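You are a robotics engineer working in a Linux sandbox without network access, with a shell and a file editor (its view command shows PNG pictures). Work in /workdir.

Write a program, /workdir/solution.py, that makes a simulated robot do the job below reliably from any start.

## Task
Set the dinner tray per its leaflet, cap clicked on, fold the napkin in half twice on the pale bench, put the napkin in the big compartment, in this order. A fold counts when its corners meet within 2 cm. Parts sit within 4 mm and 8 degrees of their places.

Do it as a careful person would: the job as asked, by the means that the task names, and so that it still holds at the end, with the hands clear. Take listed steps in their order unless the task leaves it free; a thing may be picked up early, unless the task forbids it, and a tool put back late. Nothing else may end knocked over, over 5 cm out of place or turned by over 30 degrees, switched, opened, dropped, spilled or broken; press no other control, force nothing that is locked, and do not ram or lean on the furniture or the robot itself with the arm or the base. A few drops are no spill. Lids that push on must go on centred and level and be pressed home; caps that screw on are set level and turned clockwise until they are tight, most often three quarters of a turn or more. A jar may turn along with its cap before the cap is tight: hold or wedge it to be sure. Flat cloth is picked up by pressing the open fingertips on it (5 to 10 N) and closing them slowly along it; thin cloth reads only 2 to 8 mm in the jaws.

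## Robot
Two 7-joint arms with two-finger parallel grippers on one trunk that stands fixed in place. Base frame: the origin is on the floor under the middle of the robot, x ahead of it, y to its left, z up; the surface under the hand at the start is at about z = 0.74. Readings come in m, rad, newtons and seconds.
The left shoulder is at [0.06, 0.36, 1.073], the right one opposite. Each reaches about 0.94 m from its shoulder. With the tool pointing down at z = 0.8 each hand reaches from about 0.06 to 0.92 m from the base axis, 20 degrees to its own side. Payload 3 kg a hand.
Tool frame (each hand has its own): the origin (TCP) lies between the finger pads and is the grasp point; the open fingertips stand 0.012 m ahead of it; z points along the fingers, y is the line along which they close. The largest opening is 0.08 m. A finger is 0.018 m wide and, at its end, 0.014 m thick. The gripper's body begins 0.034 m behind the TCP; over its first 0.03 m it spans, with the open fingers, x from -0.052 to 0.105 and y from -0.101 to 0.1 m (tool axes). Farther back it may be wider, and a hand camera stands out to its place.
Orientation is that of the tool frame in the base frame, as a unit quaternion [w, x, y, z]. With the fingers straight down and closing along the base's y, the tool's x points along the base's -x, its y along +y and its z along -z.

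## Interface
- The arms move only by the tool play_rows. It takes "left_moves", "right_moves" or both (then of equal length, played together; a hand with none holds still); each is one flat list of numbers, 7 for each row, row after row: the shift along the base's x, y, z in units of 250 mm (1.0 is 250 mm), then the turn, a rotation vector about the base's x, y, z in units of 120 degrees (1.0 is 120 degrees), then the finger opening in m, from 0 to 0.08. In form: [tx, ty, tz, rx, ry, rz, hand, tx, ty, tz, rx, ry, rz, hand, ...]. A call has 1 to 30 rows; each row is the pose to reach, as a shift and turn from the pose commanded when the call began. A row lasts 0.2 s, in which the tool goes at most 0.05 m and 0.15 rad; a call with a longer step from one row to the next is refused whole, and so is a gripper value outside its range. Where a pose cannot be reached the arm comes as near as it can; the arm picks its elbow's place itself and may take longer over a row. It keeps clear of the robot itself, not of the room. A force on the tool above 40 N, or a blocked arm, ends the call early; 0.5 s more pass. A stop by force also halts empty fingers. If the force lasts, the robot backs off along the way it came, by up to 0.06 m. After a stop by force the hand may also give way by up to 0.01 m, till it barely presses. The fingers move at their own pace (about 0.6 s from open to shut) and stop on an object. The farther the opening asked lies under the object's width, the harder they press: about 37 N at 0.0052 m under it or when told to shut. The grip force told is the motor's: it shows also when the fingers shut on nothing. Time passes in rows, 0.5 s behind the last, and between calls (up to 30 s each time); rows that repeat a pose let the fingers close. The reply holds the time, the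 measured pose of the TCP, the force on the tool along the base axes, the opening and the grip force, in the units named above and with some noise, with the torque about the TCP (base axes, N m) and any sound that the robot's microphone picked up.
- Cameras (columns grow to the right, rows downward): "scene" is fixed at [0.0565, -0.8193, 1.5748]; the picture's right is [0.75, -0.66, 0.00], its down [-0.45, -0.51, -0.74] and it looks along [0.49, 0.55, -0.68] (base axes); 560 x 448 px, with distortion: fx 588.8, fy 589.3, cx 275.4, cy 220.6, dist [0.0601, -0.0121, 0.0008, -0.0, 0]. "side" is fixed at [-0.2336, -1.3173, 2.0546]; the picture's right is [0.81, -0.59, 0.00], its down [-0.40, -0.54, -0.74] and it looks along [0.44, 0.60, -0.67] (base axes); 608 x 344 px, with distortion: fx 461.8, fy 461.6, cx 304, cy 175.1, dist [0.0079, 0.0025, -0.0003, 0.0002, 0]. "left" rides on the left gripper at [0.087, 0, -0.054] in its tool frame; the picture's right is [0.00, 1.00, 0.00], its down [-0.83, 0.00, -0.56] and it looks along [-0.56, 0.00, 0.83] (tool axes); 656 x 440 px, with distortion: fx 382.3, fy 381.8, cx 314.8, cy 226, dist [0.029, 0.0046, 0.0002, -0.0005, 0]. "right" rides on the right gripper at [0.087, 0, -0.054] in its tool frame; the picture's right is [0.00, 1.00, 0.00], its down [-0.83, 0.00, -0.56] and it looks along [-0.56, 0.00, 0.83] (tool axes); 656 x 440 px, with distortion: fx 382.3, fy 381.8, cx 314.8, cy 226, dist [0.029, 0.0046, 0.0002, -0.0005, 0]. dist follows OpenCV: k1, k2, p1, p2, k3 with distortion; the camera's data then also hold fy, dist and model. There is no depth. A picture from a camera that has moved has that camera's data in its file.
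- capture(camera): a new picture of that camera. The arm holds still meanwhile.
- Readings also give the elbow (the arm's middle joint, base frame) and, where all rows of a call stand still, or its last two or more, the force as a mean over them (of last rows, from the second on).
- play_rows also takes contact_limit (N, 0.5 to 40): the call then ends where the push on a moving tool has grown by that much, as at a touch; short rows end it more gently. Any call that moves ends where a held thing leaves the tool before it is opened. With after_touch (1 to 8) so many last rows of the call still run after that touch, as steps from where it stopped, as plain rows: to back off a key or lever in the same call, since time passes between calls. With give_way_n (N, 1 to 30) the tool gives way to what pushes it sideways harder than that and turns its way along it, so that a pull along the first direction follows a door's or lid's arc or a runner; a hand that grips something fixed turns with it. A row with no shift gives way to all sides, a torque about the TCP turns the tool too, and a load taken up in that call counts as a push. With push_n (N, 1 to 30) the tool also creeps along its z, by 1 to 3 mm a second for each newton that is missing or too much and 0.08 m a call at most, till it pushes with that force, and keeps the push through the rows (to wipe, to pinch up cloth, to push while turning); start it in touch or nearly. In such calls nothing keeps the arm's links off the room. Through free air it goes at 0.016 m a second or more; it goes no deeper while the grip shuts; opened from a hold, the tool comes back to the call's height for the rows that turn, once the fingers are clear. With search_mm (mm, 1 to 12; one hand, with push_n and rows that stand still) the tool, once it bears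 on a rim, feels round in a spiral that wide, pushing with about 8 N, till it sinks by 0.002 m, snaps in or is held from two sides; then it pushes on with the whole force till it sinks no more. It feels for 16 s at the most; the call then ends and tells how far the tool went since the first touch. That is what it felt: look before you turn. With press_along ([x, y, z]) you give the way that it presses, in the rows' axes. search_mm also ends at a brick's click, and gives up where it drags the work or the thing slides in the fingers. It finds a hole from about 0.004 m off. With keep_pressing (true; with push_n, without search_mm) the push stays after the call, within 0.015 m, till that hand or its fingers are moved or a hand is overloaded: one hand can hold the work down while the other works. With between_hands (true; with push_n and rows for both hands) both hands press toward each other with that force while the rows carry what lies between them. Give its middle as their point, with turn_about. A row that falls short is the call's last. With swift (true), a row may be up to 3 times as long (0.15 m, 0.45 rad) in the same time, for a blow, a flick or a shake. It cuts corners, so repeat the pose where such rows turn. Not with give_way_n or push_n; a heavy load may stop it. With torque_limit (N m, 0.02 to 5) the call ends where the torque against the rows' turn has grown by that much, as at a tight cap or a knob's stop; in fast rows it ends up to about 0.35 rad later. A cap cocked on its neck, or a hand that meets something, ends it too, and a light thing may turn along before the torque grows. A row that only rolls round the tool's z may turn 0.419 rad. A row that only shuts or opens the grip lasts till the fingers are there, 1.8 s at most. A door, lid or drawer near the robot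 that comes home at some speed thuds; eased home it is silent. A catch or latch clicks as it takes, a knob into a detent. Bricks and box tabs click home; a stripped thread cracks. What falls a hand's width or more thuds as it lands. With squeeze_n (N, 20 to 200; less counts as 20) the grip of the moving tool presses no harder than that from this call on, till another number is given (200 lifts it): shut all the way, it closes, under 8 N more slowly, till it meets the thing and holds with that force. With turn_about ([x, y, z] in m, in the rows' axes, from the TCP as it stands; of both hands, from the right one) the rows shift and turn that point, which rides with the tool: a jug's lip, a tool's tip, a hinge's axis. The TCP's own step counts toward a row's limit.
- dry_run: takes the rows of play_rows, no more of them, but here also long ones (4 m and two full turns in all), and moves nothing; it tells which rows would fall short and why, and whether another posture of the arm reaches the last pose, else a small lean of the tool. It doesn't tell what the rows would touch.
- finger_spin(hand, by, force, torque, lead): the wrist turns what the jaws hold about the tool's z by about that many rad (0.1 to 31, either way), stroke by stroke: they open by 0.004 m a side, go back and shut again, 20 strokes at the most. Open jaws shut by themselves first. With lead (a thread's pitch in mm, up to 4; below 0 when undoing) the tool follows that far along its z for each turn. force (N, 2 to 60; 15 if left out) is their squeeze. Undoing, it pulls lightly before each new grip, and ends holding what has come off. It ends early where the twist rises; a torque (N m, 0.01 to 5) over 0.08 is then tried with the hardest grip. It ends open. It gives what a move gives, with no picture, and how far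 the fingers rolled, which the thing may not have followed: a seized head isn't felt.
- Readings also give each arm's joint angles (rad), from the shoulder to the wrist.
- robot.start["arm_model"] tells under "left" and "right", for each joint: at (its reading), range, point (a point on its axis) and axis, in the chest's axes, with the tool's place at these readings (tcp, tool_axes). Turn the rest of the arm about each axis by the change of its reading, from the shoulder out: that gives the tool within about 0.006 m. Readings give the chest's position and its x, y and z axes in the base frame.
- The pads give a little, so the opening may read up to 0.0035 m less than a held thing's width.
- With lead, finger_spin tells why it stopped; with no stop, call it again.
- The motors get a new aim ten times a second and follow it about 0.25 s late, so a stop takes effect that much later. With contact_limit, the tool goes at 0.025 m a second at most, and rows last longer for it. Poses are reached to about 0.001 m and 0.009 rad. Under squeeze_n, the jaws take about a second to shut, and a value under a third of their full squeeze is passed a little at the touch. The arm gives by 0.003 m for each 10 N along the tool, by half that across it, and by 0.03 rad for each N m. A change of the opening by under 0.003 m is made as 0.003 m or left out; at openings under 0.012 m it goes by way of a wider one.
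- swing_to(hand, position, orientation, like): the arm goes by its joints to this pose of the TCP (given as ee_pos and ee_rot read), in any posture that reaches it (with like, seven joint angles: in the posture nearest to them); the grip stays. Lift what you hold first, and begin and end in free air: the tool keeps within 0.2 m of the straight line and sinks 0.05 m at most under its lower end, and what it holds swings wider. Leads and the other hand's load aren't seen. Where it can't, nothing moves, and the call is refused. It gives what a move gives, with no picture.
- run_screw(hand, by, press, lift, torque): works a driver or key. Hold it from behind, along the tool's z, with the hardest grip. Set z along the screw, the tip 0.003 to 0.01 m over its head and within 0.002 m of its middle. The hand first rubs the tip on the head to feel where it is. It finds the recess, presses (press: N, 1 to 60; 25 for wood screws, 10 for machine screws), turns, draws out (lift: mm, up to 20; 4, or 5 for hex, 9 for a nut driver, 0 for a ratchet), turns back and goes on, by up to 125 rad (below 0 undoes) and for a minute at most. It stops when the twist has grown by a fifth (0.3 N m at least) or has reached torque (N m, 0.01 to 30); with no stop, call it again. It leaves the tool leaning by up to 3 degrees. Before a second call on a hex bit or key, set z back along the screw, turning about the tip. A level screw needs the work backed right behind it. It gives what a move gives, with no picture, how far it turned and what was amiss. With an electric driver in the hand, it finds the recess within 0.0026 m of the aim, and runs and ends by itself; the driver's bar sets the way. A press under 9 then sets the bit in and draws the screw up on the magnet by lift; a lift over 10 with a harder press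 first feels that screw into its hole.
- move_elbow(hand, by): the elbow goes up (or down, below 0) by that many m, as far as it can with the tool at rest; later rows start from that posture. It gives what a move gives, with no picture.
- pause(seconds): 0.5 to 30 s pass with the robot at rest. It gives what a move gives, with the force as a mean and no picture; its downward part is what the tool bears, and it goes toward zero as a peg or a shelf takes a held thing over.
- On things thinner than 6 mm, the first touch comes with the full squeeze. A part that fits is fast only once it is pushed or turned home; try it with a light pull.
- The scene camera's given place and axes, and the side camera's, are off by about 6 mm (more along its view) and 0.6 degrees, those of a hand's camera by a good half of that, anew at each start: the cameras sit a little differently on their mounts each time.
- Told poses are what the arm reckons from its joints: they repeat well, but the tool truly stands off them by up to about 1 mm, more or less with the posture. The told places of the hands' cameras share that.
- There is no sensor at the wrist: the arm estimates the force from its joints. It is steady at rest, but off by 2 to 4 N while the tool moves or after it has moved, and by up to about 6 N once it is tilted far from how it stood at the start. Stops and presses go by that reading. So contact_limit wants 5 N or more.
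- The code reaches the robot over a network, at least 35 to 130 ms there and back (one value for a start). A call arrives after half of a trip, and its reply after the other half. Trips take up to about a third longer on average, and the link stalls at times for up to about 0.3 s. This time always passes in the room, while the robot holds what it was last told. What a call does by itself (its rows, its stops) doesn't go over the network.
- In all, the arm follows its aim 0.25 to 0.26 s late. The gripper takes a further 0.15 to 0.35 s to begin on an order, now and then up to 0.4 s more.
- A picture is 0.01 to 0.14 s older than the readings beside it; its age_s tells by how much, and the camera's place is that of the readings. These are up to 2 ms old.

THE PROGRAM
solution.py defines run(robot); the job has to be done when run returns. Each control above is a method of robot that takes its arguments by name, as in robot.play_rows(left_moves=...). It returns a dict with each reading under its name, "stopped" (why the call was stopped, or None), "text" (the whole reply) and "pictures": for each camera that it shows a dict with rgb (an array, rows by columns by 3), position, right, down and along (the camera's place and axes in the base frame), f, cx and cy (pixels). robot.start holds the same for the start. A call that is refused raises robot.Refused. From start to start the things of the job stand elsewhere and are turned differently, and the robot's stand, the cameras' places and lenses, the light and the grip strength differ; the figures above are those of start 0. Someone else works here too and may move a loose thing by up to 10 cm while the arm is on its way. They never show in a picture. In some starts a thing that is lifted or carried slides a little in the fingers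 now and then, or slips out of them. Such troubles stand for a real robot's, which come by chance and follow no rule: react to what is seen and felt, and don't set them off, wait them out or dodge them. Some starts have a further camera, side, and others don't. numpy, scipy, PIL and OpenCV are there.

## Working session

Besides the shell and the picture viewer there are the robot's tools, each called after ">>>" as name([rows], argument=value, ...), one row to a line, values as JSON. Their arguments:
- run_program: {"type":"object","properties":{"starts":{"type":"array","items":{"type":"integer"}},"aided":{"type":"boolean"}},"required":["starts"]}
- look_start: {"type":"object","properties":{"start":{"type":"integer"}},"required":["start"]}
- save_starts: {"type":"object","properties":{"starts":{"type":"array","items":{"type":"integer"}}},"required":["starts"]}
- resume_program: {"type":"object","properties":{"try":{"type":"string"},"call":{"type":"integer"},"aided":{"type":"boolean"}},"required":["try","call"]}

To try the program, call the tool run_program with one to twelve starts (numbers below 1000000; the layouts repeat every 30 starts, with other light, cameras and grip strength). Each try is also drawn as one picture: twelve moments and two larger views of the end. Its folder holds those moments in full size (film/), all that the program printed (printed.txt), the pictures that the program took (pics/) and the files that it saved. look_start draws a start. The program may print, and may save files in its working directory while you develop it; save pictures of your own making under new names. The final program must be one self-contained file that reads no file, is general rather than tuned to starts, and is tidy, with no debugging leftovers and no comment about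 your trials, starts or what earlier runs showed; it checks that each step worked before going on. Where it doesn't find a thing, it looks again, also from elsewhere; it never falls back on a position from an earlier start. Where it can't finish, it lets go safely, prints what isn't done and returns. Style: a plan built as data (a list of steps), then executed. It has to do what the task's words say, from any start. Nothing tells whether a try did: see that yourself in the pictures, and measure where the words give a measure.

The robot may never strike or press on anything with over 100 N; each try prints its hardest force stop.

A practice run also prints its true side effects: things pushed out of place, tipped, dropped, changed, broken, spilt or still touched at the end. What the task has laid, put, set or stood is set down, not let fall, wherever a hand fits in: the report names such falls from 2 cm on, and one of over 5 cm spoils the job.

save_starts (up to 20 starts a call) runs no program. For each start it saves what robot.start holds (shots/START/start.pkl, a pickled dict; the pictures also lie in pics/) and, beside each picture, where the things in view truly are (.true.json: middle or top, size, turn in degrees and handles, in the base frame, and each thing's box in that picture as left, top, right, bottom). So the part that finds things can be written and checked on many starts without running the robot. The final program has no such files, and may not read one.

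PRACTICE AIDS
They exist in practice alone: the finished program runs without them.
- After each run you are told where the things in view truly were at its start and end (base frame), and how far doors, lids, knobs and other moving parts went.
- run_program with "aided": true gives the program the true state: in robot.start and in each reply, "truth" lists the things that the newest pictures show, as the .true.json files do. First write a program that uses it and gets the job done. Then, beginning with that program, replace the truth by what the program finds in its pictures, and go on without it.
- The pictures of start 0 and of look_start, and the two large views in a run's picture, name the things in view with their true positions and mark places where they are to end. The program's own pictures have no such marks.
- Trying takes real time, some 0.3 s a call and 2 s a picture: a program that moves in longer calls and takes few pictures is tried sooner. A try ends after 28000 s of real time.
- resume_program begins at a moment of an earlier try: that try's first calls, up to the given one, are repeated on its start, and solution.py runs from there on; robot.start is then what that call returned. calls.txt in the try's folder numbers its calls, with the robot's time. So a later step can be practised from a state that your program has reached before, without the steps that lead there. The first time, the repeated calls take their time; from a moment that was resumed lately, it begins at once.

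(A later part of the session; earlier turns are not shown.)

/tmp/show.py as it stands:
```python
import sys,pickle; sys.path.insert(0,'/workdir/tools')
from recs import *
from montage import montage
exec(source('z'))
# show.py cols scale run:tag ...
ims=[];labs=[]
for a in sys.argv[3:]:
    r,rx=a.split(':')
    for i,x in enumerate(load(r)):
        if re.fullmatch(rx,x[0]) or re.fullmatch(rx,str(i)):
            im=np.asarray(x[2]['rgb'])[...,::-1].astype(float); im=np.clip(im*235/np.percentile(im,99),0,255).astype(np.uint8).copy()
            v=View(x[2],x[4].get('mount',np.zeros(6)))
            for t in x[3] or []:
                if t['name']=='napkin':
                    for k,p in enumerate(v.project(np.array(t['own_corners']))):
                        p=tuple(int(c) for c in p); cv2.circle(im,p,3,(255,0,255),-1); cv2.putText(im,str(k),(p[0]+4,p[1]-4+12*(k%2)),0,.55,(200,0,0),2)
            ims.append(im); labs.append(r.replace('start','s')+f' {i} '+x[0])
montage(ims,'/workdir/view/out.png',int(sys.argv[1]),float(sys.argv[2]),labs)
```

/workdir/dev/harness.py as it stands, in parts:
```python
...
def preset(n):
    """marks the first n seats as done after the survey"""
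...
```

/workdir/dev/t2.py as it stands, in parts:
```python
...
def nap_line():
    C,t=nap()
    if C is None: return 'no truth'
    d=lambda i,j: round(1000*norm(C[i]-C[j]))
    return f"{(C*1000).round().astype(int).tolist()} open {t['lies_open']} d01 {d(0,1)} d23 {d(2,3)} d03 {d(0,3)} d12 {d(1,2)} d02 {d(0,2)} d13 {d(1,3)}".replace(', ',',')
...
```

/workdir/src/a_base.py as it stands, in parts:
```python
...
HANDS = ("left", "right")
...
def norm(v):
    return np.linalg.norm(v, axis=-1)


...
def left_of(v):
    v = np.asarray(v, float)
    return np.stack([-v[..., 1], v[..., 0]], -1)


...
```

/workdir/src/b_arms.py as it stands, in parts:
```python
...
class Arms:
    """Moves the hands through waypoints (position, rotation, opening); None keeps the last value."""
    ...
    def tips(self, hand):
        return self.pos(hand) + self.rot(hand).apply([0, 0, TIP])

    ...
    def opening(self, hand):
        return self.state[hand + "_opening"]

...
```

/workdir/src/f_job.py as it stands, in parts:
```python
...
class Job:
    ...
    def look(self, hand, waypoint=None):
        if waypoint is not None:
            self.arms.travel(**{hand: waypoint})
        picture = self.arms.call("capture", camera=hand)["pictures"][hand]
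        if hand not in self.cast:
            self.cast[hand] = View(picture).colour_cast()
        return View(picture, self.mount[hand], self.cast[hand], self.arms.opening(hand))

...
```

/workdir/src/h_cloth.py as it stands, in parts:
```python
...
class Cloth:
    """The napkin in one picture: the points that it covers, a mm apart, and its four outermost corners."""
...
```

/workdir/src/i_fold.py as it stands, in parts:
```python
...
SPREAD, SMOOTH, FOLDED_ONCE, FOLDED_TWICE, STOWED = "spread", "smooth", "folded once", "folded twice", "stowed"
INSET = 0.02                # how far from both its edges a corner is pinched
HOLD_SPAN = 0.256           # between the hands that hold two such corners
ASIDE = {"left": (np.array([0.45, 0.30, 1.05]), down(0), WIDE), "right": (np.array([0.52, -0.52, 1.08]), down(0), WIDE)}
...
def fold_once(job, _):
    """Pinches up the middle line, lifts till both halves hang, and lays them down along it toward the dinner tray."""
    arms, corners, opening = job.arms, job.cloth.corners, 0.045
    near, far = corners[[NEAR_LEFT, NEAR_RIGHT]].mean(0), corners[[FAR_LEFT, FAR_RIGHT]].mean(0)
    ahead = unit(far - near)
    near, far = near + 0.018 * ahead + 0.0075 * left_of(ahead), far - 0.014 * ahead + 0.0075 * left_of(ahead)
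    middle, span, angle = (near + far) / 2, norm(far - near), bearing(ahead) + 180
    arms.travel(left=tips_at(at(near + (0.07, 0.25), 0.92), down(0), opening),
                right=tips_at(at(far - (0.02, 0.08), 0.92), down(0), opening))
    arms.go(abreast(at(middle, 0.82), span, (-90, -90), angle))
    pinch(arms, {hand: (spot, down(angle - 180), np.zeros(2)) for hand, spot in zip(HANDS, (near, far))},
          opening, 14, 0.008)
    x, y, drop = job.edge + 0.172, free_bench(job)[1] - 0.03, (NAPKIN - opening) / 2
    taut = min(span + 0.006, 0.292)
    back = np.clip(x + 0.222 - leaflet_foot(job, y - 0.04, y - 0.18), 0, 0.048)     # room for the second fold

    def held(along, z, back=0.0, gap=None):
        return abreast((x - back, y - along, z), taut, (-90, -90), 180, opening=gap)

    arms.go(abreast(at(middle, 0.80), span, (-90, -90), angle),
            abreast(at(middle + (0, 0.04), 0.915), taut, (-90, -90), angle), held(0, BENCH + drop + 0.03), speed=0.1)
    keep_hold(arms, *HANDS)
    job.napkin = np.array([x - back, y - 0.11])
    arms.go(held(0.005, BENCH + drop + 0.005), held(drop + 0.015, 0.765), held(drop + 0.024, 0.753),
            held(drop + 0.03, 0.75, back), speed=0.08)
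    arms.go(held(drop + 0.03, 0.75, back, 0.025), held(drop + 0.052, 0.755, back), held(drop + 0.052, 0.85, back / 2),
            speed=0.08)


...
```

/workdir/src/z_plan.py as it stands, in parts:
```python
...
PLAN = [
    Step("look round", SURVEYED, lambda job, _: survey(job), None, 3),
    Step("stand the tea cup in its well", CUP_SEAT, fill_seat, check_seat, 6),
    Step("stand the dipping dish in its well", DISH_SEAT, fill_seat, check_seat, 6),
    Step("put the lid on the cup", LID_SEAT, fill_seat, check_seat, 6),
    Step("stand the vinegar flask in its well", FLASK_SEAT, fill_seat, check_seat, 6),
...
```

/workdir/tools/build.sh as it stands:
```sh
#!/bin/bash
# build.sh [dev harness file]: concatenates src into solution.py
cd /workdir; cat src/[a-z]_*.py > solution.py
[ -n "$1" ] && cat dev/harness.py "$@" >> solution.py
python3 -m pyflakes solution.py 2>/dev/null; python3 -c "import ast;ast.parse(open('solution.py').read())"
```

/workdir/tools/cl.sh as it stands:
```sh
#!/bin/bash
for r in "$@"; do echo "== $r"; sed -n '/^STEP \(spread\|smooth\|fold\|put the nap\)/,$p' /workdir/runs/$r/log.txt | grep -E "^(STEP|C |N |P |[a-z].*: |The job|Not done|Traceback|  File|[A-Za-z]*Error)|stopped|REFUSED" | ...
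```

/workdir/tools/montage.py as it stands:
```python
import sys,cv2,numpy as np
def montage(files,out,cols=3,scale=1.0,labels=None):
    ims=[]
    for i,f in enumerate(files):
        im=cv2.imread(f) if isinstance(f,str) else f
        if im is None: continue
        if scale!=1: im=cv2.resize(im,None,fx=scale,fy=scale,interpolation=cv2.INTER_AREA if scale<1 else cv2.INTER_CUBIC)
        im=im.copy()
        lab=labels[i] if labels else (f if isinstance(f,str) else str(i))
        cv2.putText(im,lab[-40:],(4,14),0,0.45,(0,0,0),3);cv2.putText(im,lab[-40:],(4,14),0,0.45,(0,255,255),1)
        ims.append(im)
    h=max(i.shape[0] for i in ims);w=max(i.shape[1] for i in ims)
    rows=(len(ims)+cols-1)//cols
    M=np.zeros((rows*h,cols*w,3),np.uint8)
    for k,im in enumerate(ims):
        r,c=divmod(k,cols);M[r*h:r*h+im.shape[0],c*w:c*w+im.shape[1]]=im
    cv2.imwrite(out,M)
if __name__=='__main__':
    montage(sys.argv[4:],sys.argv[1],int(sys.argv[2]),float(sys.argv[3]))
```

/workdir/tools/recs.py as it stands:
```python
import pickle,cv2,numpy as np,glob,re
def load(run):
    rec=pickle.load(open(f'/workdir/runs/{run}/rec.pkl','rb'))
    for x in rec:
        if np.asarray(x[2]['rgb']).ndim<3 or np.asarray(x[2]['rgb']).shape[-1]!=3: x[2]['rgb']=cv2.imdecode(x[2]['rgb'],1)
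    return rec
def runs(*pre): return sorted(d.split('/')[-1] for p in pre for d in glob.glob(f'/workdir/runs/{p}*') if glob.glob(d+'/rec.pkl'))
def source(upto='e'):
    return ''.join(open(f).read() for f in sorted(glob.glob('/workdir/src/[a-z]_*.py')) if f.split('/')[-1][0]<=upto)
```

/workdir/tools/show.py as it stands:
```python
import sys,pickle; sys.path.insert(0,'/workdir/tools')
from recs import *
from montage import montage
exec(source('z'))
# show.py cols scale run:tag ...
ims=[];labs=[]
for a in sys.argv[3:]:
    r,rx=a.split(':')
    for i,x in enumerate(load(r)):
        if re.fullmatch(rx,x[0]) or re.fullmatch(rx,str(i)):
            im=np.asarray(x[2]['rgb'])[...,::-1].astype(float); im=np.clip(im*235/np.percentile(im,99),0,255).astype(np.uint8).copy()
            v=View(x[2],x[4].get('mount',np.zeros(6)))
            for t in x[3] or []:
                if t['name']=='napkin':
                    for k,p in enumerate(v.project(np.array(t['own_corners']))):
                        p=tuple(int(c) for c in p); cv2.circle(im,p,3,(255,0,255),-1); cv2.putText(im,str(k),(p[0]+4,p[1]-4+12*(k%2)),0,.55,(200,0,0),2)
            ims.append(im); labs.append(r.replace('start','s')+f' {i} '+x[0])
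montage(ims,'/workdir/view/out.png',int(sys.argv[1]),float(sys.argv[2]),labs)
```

```bash
cd /workdir
cat > dev/t3.py <<'EOF'
# tracing of cloth moves and state dumps; use after dev/t2.py
STATES={}
_attempt2=attempt
def attempt(job,action,step):
    _attempt2(job,action,step)
    STATES[SPY[0].n]=pickle.dumps({k:(v if k!='cloth' or v is None else dict(vars(v),points=v.points[::7])) for k,v in vars(job).items() if k in('mount','cast','edge','leaflet','tray','prep','napkin','cloth')}|{'done':[s.what for s in PLAN if s.result in job.done]})
    pickle.dump(STATES,open('states.pkl','wb'))
def restore(run,call,undo=()):
    S=pickle.load(open(f'/workdir/runs/{run}/states.pkl','rb')); d=pickle.loads(S[max(k for k in S if k<=call)]); i0=Job.__init__
    def init(self,robot):
        i0(self,robot)
        for k,v in d.items():
            if k=='cloth' and v is not None: c=Cloth.__new__(Cloth); vars(c).update(v); v=c
            if k=='done': v={s.result for s in PLAN if s.what in v and s.result not in undo}
            setattr(self,k,v)
        for st in PLAN[1:8]: self.offsets[st.result]=np.zeros(2)
        for h in HANDS:
            if self.arms.opening(h)<0.013: self.arms.grip[h]=0.0
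        JOB[0]=self
    Job.__init__=init
JOB=[None]
_ji=Job.__init__
def _jinit(self,robot): _ji(self,robot); JOB[0]=self
Job.__init__=_jinit
def snap(tag,*cams):
    for c in cams: JOB[0].look(c,tag=tag)
    A=JOB[0].arms
    print('N',tag,nap_line(),'tips',[(A.tips(h)*1000).round().astype(int).tolist() for h in HANDS])
def trace(fn,first,cams):
    """plays the go() calls of function fn pose by pose from its first-th go on, with pictures"""
    g0=Arms.go; count=[0,0]
    def go(self,*poses,**k):
        if sys._getframe(1).f_code.co_name!=fn: return g0(self,*poses,**k)
        count[0]+=1
        if count[0]<first: return g0(self,*poses,**k)
        for p in poses:
            g0(self,p,**k); count[1]+=1; snap(f'{fn}{count[1]}',*cams)
    Arms.go=go
def stop_after(result):
    del PLAN[[s.result for s in PLAN].index(result)+1:]
EOF
cat > dev/x.py <<'EOF'
preset(7); trace('fold_once',2,('left','right')); stop_after(FOLDED_ONCE)
EOF
tools/build.sh dev/t2.py dev/t3.py dev/x.py; python3 - <<'EOF'
import json,glob
for s in range(30):
    t=json.load(open(glob.glob(f'/workdir/shots/{s}/**/*scene.true.json',recursive=True)[0]))
    t=t if isinstance(t,list) else t.get('things',t)
    l=[x for x in t if 'tray leaflet' in x['name']]
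    print(s,[ (round(x.get('centre',x.get('middle'))[0],3),round(x.get('centre',x.get('middle'))[1],2),x.get('yaw',x.get('turn'))) for x in l],end='; ')
EOF
```

```text
0 []; 1 [(0.876, -0.37, -92.0)]; 2 [(0.768, -0.14, -82.0)]; 3 [(0.826, -0.26, -95.0)]; 4 [(0.847, -0.31, -97.0)]; 5 [(0.857, -0.28, -105.0)]; 6 []; 7 [(0.846, -0.25, -84.0)]; 8 [(0.857, -0.22, -100.0)]; 9 [(0.87, -0.24, -84.0)]; 10 []; 11 []; 12 [(0.748, -0.13, -89.0)]; 13 [(0.849, -0.2, -102.0)]; 14 [(0.82, -0.35, -93.0)]; 15 [(0.828, -0.21, -87.0)]; 16 []; 17 [(0.77, -0.17, -93.0)]; 18 [(0.81, -0.29, -89.0)]; 19 []; 20 []; 21 [(0.814, -0.28, -89.0)]; 22 [(0.881, -0.32, -82.0)]; 23 [(0.871, -0.22, -102.0)]; 24 [(0.863, -0.26, -83.0)]; 25 [(0.85, -0.2, -101.0)]; 26 [(0.828, -0.37, -95.0)]; 27 [(0.874, -0.24, -87.0)]; 28 [(0.823, -0.31, -88.0)]; 29 []; 
```

>>> run_program(starts=[4,5,7,8], aided=true)

```text
start 4: the program ran to its end; ended at 166 s after 98 calls; force stops 0; side effects: none; picture: runs/082_start4/film.png
truly, at the start (base frame, m): tea cup middle [0.45, 0.169, 0.78], turned -92.0 degrees; dipping dish middle [0.447, 0.087, 0.757], turned -92.0 degrees; vinegar flask middle [0.444, 0.012, 0.779], turned -92.0 degrees; tea cup lid middle [0.526, 0.127, 0.758], turned -92.0 degrees; walnut chopstick middle [0.358, 0.093, 0.759], turned -92.0 degrees; walnut chopstick middle [0.392, 0.091, 0.759], turned -92.0 degrees; flask cap middle [0.523, 0.037, 0.754], turned -92.0 degrees; napkin middle [0.672, 0.264, 0.757], its own corners [[0.613, 0.327, 0.741], [0.594, 0.187, 0.741], [0.751, 0.198, 0.741], [0.734, 0.344, 0.741]], 25% lying open; pale bench top [0.696, -0.25, 0.74], turned -90.0 degrees; big compartment top [0.576, -0.525, 0.745], turned -90.0 degrees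; grey prep tray middle [0.45, 0.089, 0.748], turned -92.0 degrees; dinner tray leaflet middle [0.847, -0.306, 0.873], turned -97.0 degrees; dinner tray middle [0.521, -0.525, 0.748], turned -90.0 degrees; bamboo peg middle [0.509, 0.525, 0.791], turned -90.0 degrees; bamboo peg middle [0.465, 0.525, 0.791], turned -90.0 degrees; bamboo peg middle [0.553, 0.525, 0.791], turned -90.0 degrees
truly, at the end (base frame, m): tea cup middle [0.45, 0.169, 0.78], turned -92.0 degrees; dipping dish middle [0.447, 0.087, 0.757], turned -92.0 degrees; vinegar flask middle [0.444, 0.012, 0.779], turned -92.0 degrees; tea cup lid middle [0.526, 0.127, 0.758], turned -92.0 degrees; walnut chopstick middle [0.358, 0.093, 0.759], turned -92.0 degrees; walnut chopstick middle [0.392, 0.091, 0.759], turned -92.0 degrees; flask cap middle [0.523, 0.037, 0.754], turned -92.0 degrees; napkin middle [0.473, -0.175, 0.742], its own corners [[0.297, -0.112, 0.741], [0.318, -0.094, 0.754], [0.637, -0.101, 0.741], [0.618, -0.096, 0.742]], 54% lying open; pale bench top [0.696, -0.25, 0.74], turned -90.0 degrees; big compartment top [0.576, -0.525, 0.745], turned -90.0 degrees; bamboo peg middle [0.597, 0.525, 0.791], turned -90.0 degrees; grey prep tray middle [0.45, 0.089, 0.748], turned -92.0 degrees; dinner tray leaflet middle [0.847, -0.306, 0.873], turned -97.0 degrees; peg block middle [0.531, 0.547, 0.749], turned -90.0 degrees; chopstick cup middle [0.686, 0.548, 0.79], turned -90.0 degrees; dinner tray middle [0.521, -0.525, 0.748], turned -90.0 degrees

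start 5: the program ran to its end; ended at 166 s after 94 calls; force stops 0; side effects: none; picture: runs/082_start5/film.png
truly, at the start (base frame, m): tea cup middle [0.445, 0.169, 0.78], turned -91.0 degrees; dipping dish middle [0.444, 0.087, 0.757], turned -91.0 degrees; vinegar flask middle [0.442, 0.011, 0.779], turned -91.0 degrees; tea cup lid middle [0.522, 0.128, 0.758], turned -91.0 degrees; walnut chopstick middle [0.355, 0.09, 0.759], turned -91.0 degrees; walnut chopstick middle [0.389, 0.089, 0.759], turned -91.0 degrees; flask cap middle [0.521, 0.038, 0.754], turned -91.0 degrees; napkin middle [0.672, 0.264, 0.757], its own corners [[0.613, 0.327, 0.741], [0.594, 0.187, 0.741], [0.751, 0.198, 0.741], [0.734, 0.344, 0.741]], 25% lying open; pale bench top [0.696, -0.25, 0.74], turned -90.0 degrees; big compartment top [0.576, -0.525, 0.745], turned -90.0 degrees; grey prep tray middle [0.447, 0.089, 0.748], turned -91.0 degrees; dinner tray leaflet middle [0.857, -0.282, 0.873], turned -105.0 degrees; bamboo peg middle [0.509, 0.525, 0.791], turned -90.0 degrees; bamboo peg middle [0.553, 0.525, 0.791], turned -90.0 degrees; dinner tray middle [0.521, -0.525, 0.748], turned -90.0 degrees; bamboo peg middle [0.597, 0.525, 0.791], turned -90.0 degrees
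truly, at the end (base frame, m): tea cup middle [0.445, 0.169, 0.78], turned -91.0 degrees; dipping dish middle [0.444, 0.087, 0.757], turned -91.0 degrees; vinegar flask middle [0.442, 0.011, 0.779], turned -91.0 degrees; tea cup lid middle [0.522, 0.128, 0.758], turned -91.0 degrees; walnut chopstick middle [0.355, 0.09, 0.759], turned -91.0 degrees; walnut chopstick middle [0.389, 0.089, 0.759], turned -91.0 degrees; flask cap middle [0.521, 0.038, 0.754], turned -91.0 degrees; napkin middle [0.47, -0.174, 0.742], its own corners [[0.303, -0.094, 0.744], [0.31, -0.102, 0.744], [0.627, -0.103, 0.741], [0.623, -0.094, 0.742]], 51% lying open; pale bench top [0.696, -0.25, 0.74], turned -90.0 degrees; big compartment top [0.576, -0.525, 0.745], turned -90.0 degrees; grey prep tray middle [0.447, 0.089, 0.748], turned -91.0 degrees; dinner tray leaflet middle [0.857, -0.282, 0.873], turned -105.0 degrees; peg block middle [0.531, 0.547, 0.749], turned -90.0 degrees; chopstick cup middle [0.686, 0.548, 0.79], turned -90.0 degrees; dinner tray middle [0.521, -0.525, 0.748], turned -90.0 degrees

start 7: the program ran to its end; ended at 162 s after 94 calls; force stops 0; side effects: none; picture: runs/082_start7/film.png
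truly, at the start (base frame, m): tea cup middle [0.453, 0.169, 0.78], turned -91.0 degrees; dipping dish middle [0.451, 0.087, 0.757], turned -91.0 degrees; vinegar flask middle [0.449, 0.011, 0.779], turned -91.0 degrees; tea cup lid middle [0.53, 0.127, 0.758], turned -91.0 degrees; walnut chopstick middle [0.362, 0.091, 0.759], turned -91.0 degrees; walnut chopstick middle [0.396, 0.09, 0.759], turned -91.0 degrees; flask cap middle [0.528, 0.037, 0.754], turned -91.0 degrees; napkin middle [0.672, 0.265, 0.757], its own corners [[0.613, 0.327, 0.741], [0.594, 0.187, 0.741], [0.751, 0.199, 0.741], [0.734, 0.344, 0.741]], 25% lying open; pale bench top [0.696, -0.25, 0.74], turned -90.0 degrees; big compartment top [0.576, -0.525, 0.745], turned -90.0 degrees; dinner tray leaflet middle [0.846, -0.253, 0.873], turned -84.0 degrees; grey prep tray middle [0.454, 0.089, 0.748], turned -91.0 degrees; dinner tray middle [0.521, -0.525, 0.748], turned -90.0 degrees; chopstick cup middle [0.686, 0.548, 0.79], turned -90.0 degrees
truly, at the end (base frame, m): tea cup middle [0.453, 0.169, 0.78], turned -91.0 degrees; dipping dish middle [0.451, 0.087, 0.757], turned -91.0 degrees; vinegar flask middle [0.449, 0.011, 0.779], turned -91.0 degrees; tea cup lid middle [0.53, 0.127, 0.758], turned -91.0 degrees; walnut chopstick middle [0.362, 0.091, 0.759], turned -91.0 degrees; walnut chopstick middle [0.396, 0.09, 0.759], turned -91.0 degrees; flask cap middle [0.528, 0.037, 0.754], turned -91.0 degrees; napkin middle [0.46, -0.177, 0.743], its own corners [[0.288, -0.113, 0.737], [0.303, -0.107, 0.744], [0.62, -0.105, 0.741], [0.607, -0.098, 0.742]], 52% lying open; pale bench top [0.696, -0.25, 0.74], turned -90.0 degrees; big compartment top [0.576, -0.525, 0.745],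 turned -90.0 degrees; dinner tray leaflet middle [0.846, -0.253, 0.873], turned -84.0 degrees; grey prep tray middle [0.454, 0.089, 0.748], turned -91.0 degrees; dinner tray middle [0.521, -0.525, 0.748], turned -90.0 degrees

start 8: the program ran to its end; ended at 166 s after 98 calls; force stops 0; side effects: none; picture: runs/082_start8/film.png
truly, at the start (base frame, m): tea cup middle [0.448, 0.187, 0.78], turned -91.0 degrees; dipping dish middle [0.447, 0.105, 0.757], turned -91.0 degrees; vinegar flask middle [0.447, 0.029, 0.779], turned -91.0 degrees; tea cup lid middle [0.526, 0.146, 0.758], turned -91.0 degrees; walnut chopstick middle [0.358, 0.108, 0.759], turned -91.0 degrees; walnut chopstick middle [0.392, 0.108, 0.759], turned -91.0 degrees; flask cap middle [0.525, 0.056, 0.754], turned -91.0 degrees; napkin middle [0.672, 0.265, 0.757], its own corners [[0.613, 0.327, 0.741], [0.594, 0.187, 0.741], [0.751, 0.199, 0.741], [0.734, 0.344, 0.741]], 25% lying open; pale bench top [0.696, -0.25, 0.74], turned -90.0 degrees; big compartment top [0.576, -0.525, 0.745], turned -90.0 degrees; grey prep tray middle [0.45, 0.107, 0.748], turned -91.0 degrees; dinner tray leaflet middle [0.857, -0.216, 0.873], turned -100.0 degrees; bamboo peg middle [0.509, 0.525, 0.791], turned -90.0 degrees; bamboo peg middle [0.465, 0.525, 0.791], turned -90.0 degrees; bamboo peg middle [0.553, 0.525, 0.791], turned -90.0 degrees; bamboo peg middle [0.597, 0.525, 0.791], turned -90.0 degrees
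truly, at the end (base frame, m): tea cup middle [0.448, 0.187, 0.78], turned -91.0 degrees; dipping dish middle [0.447, 0.105, 0.757], turned -91.0 degrees; vinegar flask middle [0.447, 0.029, 0.779], turned -91.0 degrees; tea cup lid middle [0.526, 0.146, 0.758], turned -91.0 degrees; walnut chopstick middle [0.358, 0.108, 0.759], turned -91.0 degrees; walnut chopstick middle [0.392, 0.108, 0.759], turned -91.0 degrees; flask cap middle [0.525, 0.056, 0.754], turned -91.0 degrees; napkin middle [0.471, -0.148, 0.742], its own corners [[0.298, -0.085, 0.741], [0.31, -0.078, 0.741], [0.629, -0.07, 0.741], [0.615, -0.066, 0.742]], 52% lying open; pale bench top [0.696, -0.25, 0.74], turned -90.0 degrees; big compartment top [0.576, -0.525, 0.745], turned -90.0 degrees; bamboo peg middle [0.465, 0.525, 0.791], turned -90.0 degrees; bamboo peg middle [0.509, 0.525, 0.791], turned -90.0 degrees; bamboo peg middle [0.553, 0.525, 0.791], turned -90.0 degrees; grey prep tray middle [0.45, 0.107, 0.748], turned -91.0 degrees; bamboo peg middle [0.597, 0.525, 0.791], turned -90.0 degrees; bamboo peg middle [0.465, 0.57, 0.791], turned -90.0 degrees
```

```bash
cd /workdir; for r in 082_start4 082_start5; do tools/cl.sh $r | sed -n '/check_smooth\|STEP smooth/,$p' | cut -c1-200; done; python3 tools/show.py 6 0.36 "082_start4:fold_once[3-9]|fold_once10|see_napkin"
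```

```text
STEP smooth the napkin smooth call 47
C overlook True 0.947 [[301,-63],[326,-378],[644,-359],[616,-41]] [316,319,319,316]
N [[298,-63,741],[323,-378,741],[642,-356,741],[612,-39,741]] open 1.0 d01 316 d23 318 d03 315 d12 320 d02 452 d13 445
STEP fold the napkin in half fold_once call 59
  #64 play_rows {'push_n': 14,'press_along': [0,0,-1]} t=139.5 | l[14] [0.3321,-0.2128,0.754] F[-0.1,1.0,1.0] o=0.0062 g=0.1 | r[14] [0.6191,-0.1933,0.7537] F[-0.1,0.6,0.2] o=0.0064 g=0.1 ||
P [('left',0.0018,39.9),('right',0.0018,38.9)]
N fold_once1 [[296,-111,741],[330,-347,741],[648,-309,741],[610,-76,741]] open 0.76 d01 238 d23 236 d03 316 d12 320 d02 404 d13 390 tips [[332,-212,799],[616,-194,800]]
N fold_once2 [[308,-196,786],[324,-181,758],[637,-160,770],[619,-155,771]] open 0.09 d01 36 d23 19 d03 314 d12 314 d02 331 d13 296 tips [[327,-173,915],[620,-153,914]]
N fold_once3 [[302,-82,778],[320,-66,751],[634,-72,763],[617,-65,764]] open 0.08 d01 36 d23 18 d03 316 d12 314 d02 332 d13 297 tips [[324,-71,908],[616,-71,908]]
N fold_once4 [[300,-82,752],[320,-71,741],[633,-80,741],[617,-69,741]] open 0.12 d01 25 d23 19 d03 317 d12 313 d02 333 d13 297 tips [[324,-76,883],[616,-77,883]]
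N fold_once5 [[297,-100,741],[318,-87,754],[636,-96,741],[617,-87,742]] open 0.49 d01 28 d23 21 d03 320 d12 318 d02 339 d13 299 tips [[323,-224,764],[616,-224,764]]
N fold_once6 [[297,-106,741],[318,-91,754],[637,-100,741],[618,-91,742]] open 0.51 d01 29 d23 21 d03 321 d12 319 d02 340 d13 300 tips [[325,-233,754],[616,-232,754]]
N fold_once7 [[297,-111,741],[318,-93,754],[637,-101,741],[618,-97,742]] open 0.52 d01 31 d23 19 d03 321 d12 319 d02 340 d13 300 tips [[324,-239,749],[615,-239,750]]
N fold_once8 [[297,-112,741],[318,-94,754],[637,-101,741],[618,-96,742]] open 0.53 d01 31 d23 20 d03 321 d12 319 d02 340 d13 300 tips [[325,-239,751],[616,-239,750]]
N fold_once9 [[297,-112,741],[318,-94,754],[637,-101,741],[618,-96,742]] open 0.54 d01 31 d23 20 d03 321 d12 319 d02 340 d13 300 tips [[324,-261,755],[615,-260,755]]
N fold_once10 [[297,-112,741],[318,-94,754],[637,-101,741],[618,-96,742]] open 0.54 d01 31 d23 20 d03 321 d12 319 d02 340 d13 300 tips [[325,-261,850],[616,-262,851]]
C overlook True 0.507 [[316,-88],[313,-256],[643,-257],[639,-101]] [168,330,157,323]
N [[297,-112,741],[318,-94,754],[637,-101,741],[618,-96,742]] open 0.54 d01 31 d23 20 d03 321 d12 319 d02 340 d13 300
The job is done.
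STEP smooth the napkin smooth call 45
C overlook True 0.938 [[296,-70],[297,-382],[613,-390],[610,-70]] [313,316,320,313]
N [[317,-67,741],[294,-380,743],[612,-386,741],[608,-66,741]] open 0.99 d01 314 d23 320 d03 291 d12 318 d02 434 d13 444
STEP fold the napkin in half fold_once call 55
P [('left',0.002,35.9),('right',0.002,35.5)]
N fold_once1 [[296,-97,741],[295,-333,743],[612,-342,741],[610,-102,741]] open 0.75 d01 236 d23 240 d03 314 d12 317 d02 400 d13 391 tips [[315,-218,799],[596,-223,799]]
N fold_once2 [[294,-192,771],[303,-200,774],[611,-187,771],[609,-177,770]] open 0.08 d01 12 d23 10 d03 315 d12 308 d02 317 d13 307 tips [[311,-179,915],[600,-182,916]]
N fold_once3 [[307,-94,764],[314,-93,767],[624,-84,763],[621,-79,762]] open 0.1 d01 8 d23 6 d03 314 d12 310 d02 317 d13 307 tips [[324,-71,908],[613,-71,907]]
N fold_once4 [[305,-88,741],[313,-89,741],[623,-79,741],[621,-66,741]] open 0.1 d01 8 d23 13 d03 317 d12 310 d02 318 d13 309 tips [[323,-76,883],[611,-74,883]]
N fold_once5 [[307,-83,742],[312,-96,742],[628,-99,741],[623,-85,742]] open 0.46 d01 14 d23 15 d03 316 d12 316 d02 321 d13 311 tips [[324,-222,765],[613,-223,765]]
N fold_once6 [[305,-90,743],[311,-101,743],[628,-103,741],[622,-90,742]] open 0.48 d01 13 d23 14 d03 317 d12 317 d02 323 d13 311 tips [[323,-233,753],[612,-232,754]]
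N fold_once7 [[304,-94,744],[310,-102,744],[627,-103,741],[623,-95,742]] open 0.47 d01 10 d23 9 d03 319 d12 317 d02 323 d13 313 tips [[324,-237,750],[612,-238,749]]
N fold_once8 [[303,-94,744],[310,-102,744],[627,-103,741],[623,-94,742]] open 0.51 d01 11 d23 10 d03 320 d12 317 d02 324 d13 313 tips [[324,-238,750],[612,-238,750]]
N fold_once9 [[303,-94,744],[310,-102,744],[627,-103,741],[623,-94,742]] open 0.51 d01 11 d23 10 d03 320 d12 317 d02 324 d13 313 tips [[323,-259,754],[612,-260,755]]
N fold_once10 [[303,-94,744],[310,-102,744],[627,-103,741],[623,-94,742]] open 0.51 d01 11 d23 10 d03 320 d12 317 d02 324 d13 313 tips [[324,-261,851],[612,-260,849]]
C overlook True 0.479 [[299,-94],[308,-256],[638,-256],[624,-97]] [162,330,160,326]
N [[303,-94,744],[310,-102,744],[627,-103,741],[623,-94,742]] open 0.51 d01 11 d23 10 d03 320 d12 317 d02 324 d13 313
The job is done.
```

View /workdir/view/out.png

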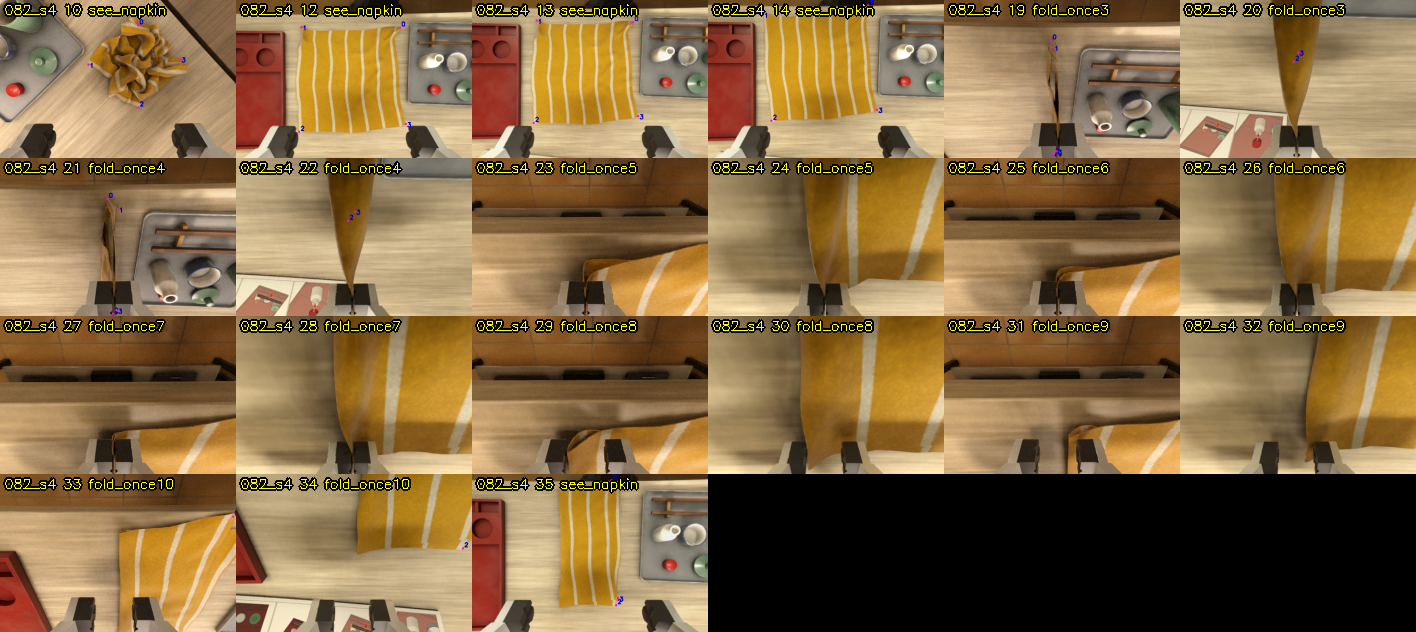

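```bash
cd /workdir; cat tools/recs.py; cat > /tmp/f1.py <<'EOF'
import sys,re,glob,os; sys.path.insert(0,'/workdir/tools')
from recs import *
import numpy as np
def nap(x):
    for t in x[3] or []:
        if t['name']=='napkin': return np.array(t['own_corners'])*1000
for d in sorted(glob.glob('/workdir/runs/*/rec.pkl')):
    r=d.split('/')[-2]
    if not(58<=int(r[:3])<=68 or int(r[:3])>=81): continue
    R=load(r); prev=None; log=open(d[:-7]+'log.txt').read()
    for x in R:
        C=nap(x)
        if C is None: continue
        d01=np.linalg.norm(C[0]-C[1]); d03=np.linalg.norm(C[0]-C[3])
        if d01>280 and C[:,2].max()<750: prev=C
        if prev is not None and d01<70 and C[:,2].max()<760 and x[0] in('fold1','see_napkin'):
            m=re.search(r"'push_n': 14.*?l\[\d+\] \[(.*?)\].*?r\[\d+\] \[(.*?)\]",log)
            if not m: break
            l,rr=[np.array(eval(g))[:2]*1000 for g in m.groups()]
            n,f=prev[[0,1],:2].mean(0),prev[[2,3],:2].mean(0); e=(f-n)/np.linalg.norm(f-n); u=np.array([-e[1],e[0]])
            ang=lambda v: np.degrees(np.arctan2(v[1],v[0]))
            a=C[3,:2]-C[0,:2]; a/=np.linalg.norm(a); b=np.array([-a[1],a[0]])
            g=lambda i,j: [round((C[i,:2]-C[j,:2])@a),round((C[i,:2]-C[j,:2])@b),round(C[i,2]-C[j,2])]
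            print(r,'yaw %.1f shear %.1f %.1f'%(ang(e),ang(prev[0]-prev[1])-90-ang(e),ang(prev[3]-prev[2])-90-ang(e)),'near',((l-n)@e).round(),((l-n)@u).round(),'far',((f-rr)@e).round(),((rr-f)@u).round(),'gap10',g(1,0),'gap23',g(2,3)); break
EOF
python3 /tmp/f1.py
```

```text
import pickle,cv2,numpy as np,glob,re
def load(run):
    rec=pickle.load(open(f'/workdir/runs/{run}/rec.pkl','rb'))
    for x in rec:
        if np.asarray(x[2]['rgb']).ndim<3 or np.asarray(x[2]['rgb']).shape[-1]!=3: x[2]['rgb']=cv2.imdecode(x[2]['rgb'],1)
    return rec
def runs(*pre): return sorted(d.split('/')[-1] for p in pre for d in glob.glob(f'/workdir/runs/{p}*') if glob.glob(d+'/rec.pkl'))
def source(upto='e'):
    return ''.join(open(f).read() for f in sorted(glob.glob('/workdir/src/[a-z]_*.py')) if f.split('/')[-1][0]<=upto)
058_start0 yaw 1.9 shear 1.9 1.3 near 19.0 0.0 far 12.0 3.0 gap10 [8, -10, 0] gap23 [5, -11, -2]
058_start3 yaw 29.4 shear -8.7 -23.0 near -406.0 -216.0 far 377.0 -344.0 gap10 [30, -5, -1] gap23 [11, -10, -1]
058_start7 yaw 2.6 shear 1.3 0.3 near 19.0 1.0 far 13.0 2.0 gap10 [8, -8, 0] gap23 [7, -7, 0]
058_start8 yaw -0.1 shear 3.7 0.8 near 18.0 0.0 far 12.0 3.0 gap10 [7, -10, 0] gap23 [5, -5, -1]
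059_start7 yaw 1.3 shear -1.8 0.7 near 19.0 -0.0 far 12.0 3.0 gap10 [6, -10, -4] gap23 [6, -8, -1]
060_start3 yaw -0.5 shear 2.6 1.0 near 18.0 1.0 far 13.0 3.0 gap10 [23, -9, 0] gap23 [5, -6, -1]
061_start1 yaw 1.0 shear 1.3 0.6 near 18.0 1.0 far 13.0 3.0 gap10 [18, -12, 0] gap23 [4, -9, -1]
081_start94 yaw 2.3 shear -0.5 1.2 near 19.0 8.0 far 10.0 9.0 gap10 [21, 24, 7] gap23 [22, -10, -1]
082_start4 yaw 4.2 shear 0.4 1.2 near 22.0 6.0 far 8.0 5.0 gap10 [22, 17, 13] gap23 [19, -6, -1]
082_start5 yaw -0.5 shear -3.7 1.2 near 10.0 3.0 far 10.0 4.0 gap10 [7, -8, 0] gap23 [4, -9, -1]
082_start7 yaw 1.6 shear 0.5 0.5 near 26.0 4.0 far 9.0 5.0 gap10 [15, 5, 7] gap23 [13, -8, -1]
082_start8 yaw -0.1 shear -0.1 0.8 near 20.0 3.0 far 13.0 5.0 gap10 [12, 6, 0] gap23 [14, -5, -1]
```

```bash
cd /workdir; sed -n '/^def variant/,/^def /p' dev/cw.py | head -5; grep -n "STEP" runs/082_start8/log.txt; python3 - <<'EOF'
import re
p='/workdir/src/i_fold.py'; s=open(p).read()
s=s.replace("arms, corners, opening = job.arms, job.cloth.corners, 0.045","arms, corners, opening = job.arms, job.cloth.corners, RIDGE")
s=s.replace("0.0075 * left_of(ahead)","BIAS * left_of(ahead)")
s=s.replace("HOLD_SPAN = 0.256 ","RIDGE, BIAS = 0.045, 0.0\nHOLD_SPAN = 0.256 ")
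open(p,'w').write(s)
EOF
cat >> dev/t3.py <<'EOF'
def variant(options):
    k=int(open('/workdir/variant').read()); open('/workdir/variant','w').write(str(k+1)); print('V',k,options[k%len(options)]); return options[k%len(options)]
def true_corners(job):
    C,_=nap(); job.cloth.corners=C[:,:2].copy()
def before(name,f):
    """runs f(job) before the step function name"""
    for i,s in enumerate(PLAN):
        if s.act.__name__==name:
            def g(job,r,a=s.act): f(job); a(job,r)
            g.__name__=name; PLAN[i]=s._replace(act=g)
EOF
cat > dev/x.py <<'EOF'
restore('082_start8',59); stop_after(FOLDED_ONCE)
def pre(job):
    global RIDGE,BIAS
    RIDGE,BIAS=variant([(.028,0),(.028,.005),(.064,0.0),(.064,.005),(.045,-.004),(.028,-.005)]); true_corners(job)
before('fold_once',pre)
EOF
echo 0 > variant; tools/build.sh dev/t2.py dev/t3.py dev/x.py
```

```text
def variant():
    try: v=int(open('/workdir/variant').read())
    except Exception: v=0
    open('/workdir/variant','w').write(str(v+1)); return v
def mid2(L,C,op=0.07,side=0.012,push=12,x0=0.40,y=-0.2,stagger=False):
1:STEP look round <lambda> call 0
35:STEP spread the napkin on the bench spread call 21
63:STEP spread the napkin on the bench check_spread call 40
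70:STEP smooth the napkin smooth call 43
78:STEP smooth the napkin check_smooth call 50
87:STEP fold the napkin in half fold_once call 55
159:STEP fold the napkin in half check_fold_once call 95
```

```bash
cd /workdir; sed -i "s/restore('082_start8',59)/restore('082_start8',55)/" dev/x.py; tools/build.sh dev/t2.py dev/t3.py dev/x.py
```

```text
(no output)
```

>>> resume_program(try="082_start8", call=55, aided=true)

```text
start 8: the program ran to its end; ended at 156 s after 21 calls; force stops 0; side effects: none; picture: runs/083_start8/film.png
truly, at the start (base frame, m): tea cup middle [0.448, 0.187, 0.78], turned -91.0 degrees; dipping dish middle [0.447, 0.105, 0.757], turned -91.0 degrees; vinegar flask middle [0.447, 0.029, 0.779], turned -91.0 degrees; tea cup lid middle [0.526, 0.146, 0.758], turned -91.0 degrees; walnut chopstick middle [0.358, 0.108, 0.759], turned -91.0 degrees; walnut chopstick middle [0.392, 0.108, 0.759], turned -91.0 degrees; flask cap middle [0.525, 0.056, 0.754], turned -91.0 degrees; napkin middle [0.672, 0.265, 0.757], its own corners [[0.613, 0.327, 0.741], [0.594, 0.187, 0.741], [0.751, 0.199, 0.741], [0.734, 0.344, 0.741]], 25% lying open; pale bench top [0.696, -0.25, 0.74], turned -90.0 degrees; big compartment top [0.576, -0.525, 0.745], turned -90.0 degrees; grey prep tray middle [0.45, 0.107, 0.748], turned -91.0 degrees; dinner tray leaflet middle [0.857, -0.216, 0.873], turned -100.0 degrees; bamboo peg middle [0.509, 0.525, 0.791], turned -90.0 degrees; bamboo peg middle [0.465, 0.525, 0.791], turned -90.0 degrees; bamboo peg middle [0.553, 0.525, 0.791], turned -90.0 degrees; bamboo peg middle [0.597, 0.525, 0.791], turned -90.0 degrees
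truly, at the end (base frame, m): tea cup middle [0.448, 0.187, 0.78], turned -91.0 degrees; dipping dish middle [0.447, 0.105, 0.757], turned -91.0 degrees; vinegar flask middle [0.447, 0.029, 0.779], turned -91.0 degrees; tea cup lid middle [0.526, 0.146, 0.758], turned -91.0 degrees; walnut chopstick middle [0.358, 0.108, 0.759], turned -91.0 degrees; walnut chopstick middle [0.392, 0.108, 0.759], turned -91.0 degrees; flask cap middle [0.525, 0.056, 0.754], turned -91.0 degrees; napkin middle [0.465, -0.224, 0.742], its own corners [[0.298, -0.069, 0.741], [0.311, -0.378, 0.741], [0.624, -0.368, 0.741], [0.612, -0.069, 0.741]], 96% lying open; pale bench top [0.696, -0.25, 0.74], turned -90.0 degrees; big compartment top [0.576, -0.525, 0.745], turned -90.0 degrees; bamboo peg middle [0.465, 0.525, 0.791], turned -90.0 degrees; bamboo peg middle [0.509, 0.525, 0.791], turned -90.0 degrees; bamboo peg middle [0.553, 0.525, 0.791], turned -90.0 degrees; grey prep tray middle [0.45, 0.107, 0.748], turned -91.0 degrees; bamboo peg middle [0.597, 0.525, 0.791], turned -90.0 degrees; bamboo peg middle [0.465, 0.57, 0.791], turned -90.0 degrees
```

>>> resume_program(try="082_start8", call=55, aided=true)

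```text
start 8: the program ran to its end; ended at 161 s after 21 calls; force stops 0; side effects: none; picture: runs/084_start8/film.png
truly, at the start (base frame, m): tea cup middle [0.448, 0.187, 0.78], turned -91.0 degrees; dipping dish middle [0.447, 0.105, 0.757], turned -91.0 degrees; vinegar flask middle [0.447, 0.029, 0.779], turned -91.0 degrees; tea cup lid middle [0.526, 0.146, 0.758], turned -91.0 degrees; walnut chopstick middle [0.358, 0.108, 0.759], turned -91.0 degrees; walnut chopstick middle [0.392, 0.108, 0.759], turned -91.0 degrees; flask cap middle [0.525, 0.056, 0.754], turned -91.0 degrees; napkin middle [0.672, 0.265, 0.757], its own corners [[0.613, 0.327, 0.741], [0.594, 0.187, 0.741], [0.751, 0.199, 0.741], [0.734, 0.344, 0.741]], 25% lying open; pale bench top [0.696, -0.25, 0.74], turned -90.0 degrees; big compartment top [0.576, -0.525, 0.745], turned -90.0 degrees; grey prep tray middle [0.45, 0.107, 0.748], turned -91.0 degrees; dinner tray leaflet middle [0.857, -0.216, 0.873], turned -100.0 degrees; bamboo peg middle [0.509, 0.525, 0.791], turned -90.0 degrees; bamboo peg middle [0.465, 0.525, 0.791], turned -90.0 degrees; bamboo peg middle [0.553, 0.525, 0.791], turned -90.0 degrees; bamboo peg middle [0.597, 0.525, 0.791], turned -90.0 degrees
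truly, at the end (base frame, m): tea cup middle [0.448, 0.187, 0.78], turned -91.0 degrees; dipping dish middle [0.447, 0.105, 0.757], turned -91.0 degrees; vinegar flask middle [0.447, 0.029, 0.779], turned -91.0 degrees; tea cup lid middle [0.526, 0.146, 0.758], turned -91.0 degrees; walnut chopstick middle [0.358, 0.108, 0.759], turned -91.0 degrees; walnut chopstick middle [0.392, 0.108, 0.759], turned -91.0 degrees; flask cap middle [0.525, 0.056, 0.754], turned -91.0 degrees; napkin middle [0.46, -0.223, 0.742], its own corners [[0.291, -0.071, 0.74], [0.307, -0.38, 0.741], [0.625, -0.363, 0.741], [0.604, -0.064, 0.741]], 97% lying open; pale bench top [0.696, -0.25, 0.74], turned -90.0 degrees; big compartment top [0.576, -0.525, 0.745], turned -90.0 degrees; bamboo peg middle [0.465, 0.525, 0.791], turned -90.0 degrees; bamboo peg middle [0.509, 0.525, 0.791], turned -90.0 degrees; bamboo peg middle [0.553, 0.525, 0.791], turned -90.0 degrees; grey prep tray middle [0.45, 0.107, 0.748], turned -91.0 degrees; bamboo peg middle [0.597, 0.525, 0.791], turned -90.0 degrees; bamboo peg middle [0.465, 0.57, 0.791], turned -90.0 degrees
```

>>> resume_program(try="082_start8", call=55, aided=true)

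```text
start 8: the program ran to its end; ended at 152 s after 14 calls; force stops 0; side effects: none; picture: runs/085_start8/film.png
truly, at the start (base frame, m): tea cup middle [0.448, 0.187, 0.78], turned -91.0 degrees; dipping dish middle [0.447, 0.105, 0.757], turned -91.0 degrees; vinegar flask middle [0.447, 0.029, 0.779], turned -91.0 degrees; tea cup lid middle [0.526, 0.146, 0.758], turned -91.0 degrees; walnut chopstick middle [0.358, 0.108, 0.759], turned -91.0 degrees; walnut chopstick middle [0.392, 0.108, 0.759], turned -91.0 degrees; flask cap middle [0.525, 0.056, 0.754], turned -91.0 degrees; napkin middle [0.672, 0.265, 0.757], its own corners [[0.613, 0.327, 0.741], [0.594, 0.187, 0.741], [0.751, 0.199, 0.741], [0.734, 0.344, 0.741]], 25% lying open; pale bench top [0.696, -0.25, 0.74], turned -90.0 degrees; big compartment top [0.576, -0.525, 0.745], turned -90.0 degrees; grey prep tray middle [0.45, 0.107, 0.748], turned -91.0 degrees; dinner tray leaflet middle [0.857, -0.216, 0.873], turned -100.0 degrees; bamboo peg middle [0.509, 0.525, 0.791], turned -90.0 degrees; bamboo peg middle [0.465, 0.525, 0.791], turned -90.0 degrees; bamboo peg middle [0.553, 0.525, 0.791], turned -90.0 degrees; bamboo peg middle [0.597, 0.525, 0.791], turned -90.0 degrees
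truly, at the end (base frame, m): tea cup middle [0.448, 0.187, 0.78], turned -91.0 degrees; dipping dish middle [0.447, 0.105, 0.757], turned -91.0 degrees; vinegar flask middle [0.447, 0.029, 0.779], turned -91.0 degrees; tea cup lid middle [0.526, 0.146, 0.758], turned -91.0 degrees; walnut chopstick middle [0.358, 0.108, 0.759], turned -91.0 degrees; walnut chopstick middle [0.392, 0.108, 0.759], turned -91.0 degrees; flask cap middle [0.525, 0.056, 0.754], turned -91.0 degrees; napkin middle [0.47, -0.138, 0.743], its own corners [[0.304, -0.074, 0.741], [0.315, -0.079, 0.741], [0.631, -0.058, 0.741], [0.619, -0.072, 0.742]], 54% lying open; pale bench top [0.696, -0.25, 0.74], turned -90.0 degrees; big compartment top [0.576, -0.525, 0.745], turned -90.0 degrees; bamboo peg middle [0.465, 0.525, 0.791], turned -90.0 degrees; bamboo peg middle [0.509, 0.525, 0.791], turned -90.0 degrees; bamboo peg middle [0.553, 0.525, 0.791], turned -90.0 degrees; grey prep tray middle [0.45, 0.107, 0.748], turned -91.0 degrees; bamboo peg middle [0.597, 0.525, 0.791], turned -90.0 degrees; bamboo peg middle [0.465, 0.57, 0.791], turned -90.0 degrees
```

>>> resume_program(try="082_start8", call=55, aided=true)

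```text
start 8: the program ran to its end; ended at 153 s after 14 calls; force stops 0; side effects: none; picture: runs/086_start8/film.png
truly, at the start (base frame, m): tea cup middle [0.448, 0.187, 0.78], turned -91.0 degrees; dipping dish middle [0.447, 0.105, 0.757], turned -91.0 degrees; vinegar flask middle [0.447, 0.029, 0.779], turned -91.0 degrees; tea cup lid middle [0.526, 0.146, 0.758], turned -91.0 degrees; walnut chopstick middle [0.358, 0.108, 0.759], turned -91.0 degrees; walnut chopstick middle [0.392, 0.108, 0.759], turned -91.0 degrees; flask cap middle [0.525, 0.056, 0.754], turned -91.0 degrees; napkin middle [0.672, 0.265, 0.757], its own corners [[0.613, 0.327, 0.741], [0.594, 0.187, 0.741], [0.751, 0.199, 0.741], [0.734, 0.344, 0.741]], 25% lying open; pale bench top [0.696, -0.25, 0.74], turned -90.0 degrees; big compartment top [0.576, -0.525, 0.745], turned -90.0 degrees; grey prep tray middle [0.45, 0.107, 0.748], turned -91.0 degrees; dinner tray leaflet middle [0.857, -0.216, 0.873], turned -100.0 degrees; bamboo peg middle [0.509, 0.525, 0.791], turned -90.0 degrees; bamboo peg middle [0.465, 0.525, 0.791], turned -90.0 degrees; bamboo peg middle [0.553, 0.525, 0.791], turned -90.0 degrees; bamboo peg middle [0.597, 0.525, 0.791], turned -90.0 degrees
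truly, at the end (base frame, m): tea cup middle [0.448, 0.187, 0.78], turned -91.0 degrees; dipping dish middle [0.447, 0.105, 0.757], turned -91.0 degrees; vinegar flask middle [0.447, 0.029, 0.779], turned -91.0 degrees; tea cup lid middle [0.526, 0.146, 0.758], turned -91.0 degrees; walnut chopstick middle [0.358, 0.108, 0.759], turned -91.0 degrees; walnut chopstick middle [0.392, 0.108, 0.759], turned -91.0 degrees; flask cap middle [0.525, 0.056, 0.754], turned -91.0 degrees; napkin middle [0.473, -0.14, 0.743], its own corners [[0.305, -0.075, 0.743], [0.316, -0.082, 0.741], [0.631, -0.091, 0.741], [0.622, -0.069, 0.745]], 49% lying open; pale bench top [0.696, -0.25, 0.74], turned -90.0 degrees; big compartment top [0.576, -0.525, 0.745], turned -90.0 degrees; bamboo peg middle [0.465, 0.525, 0.791], turned -90.0 degrees; bamboo peg middle [0.509, 0.525, 0.791], turned -90.0 degrees; bamboo peg middle [0.553, 0.525, 0.791], turned -90.0 degrees; grey prep tray middle [0.45, 0.107, 0.748], turned -91.0 degrees; bamboo peg middle [0.597, 0.525, 0.791], turned -90.0 degrees; bamboo peg middle [0.465, 0.57, 0.791], turned -90.0 degrees
```

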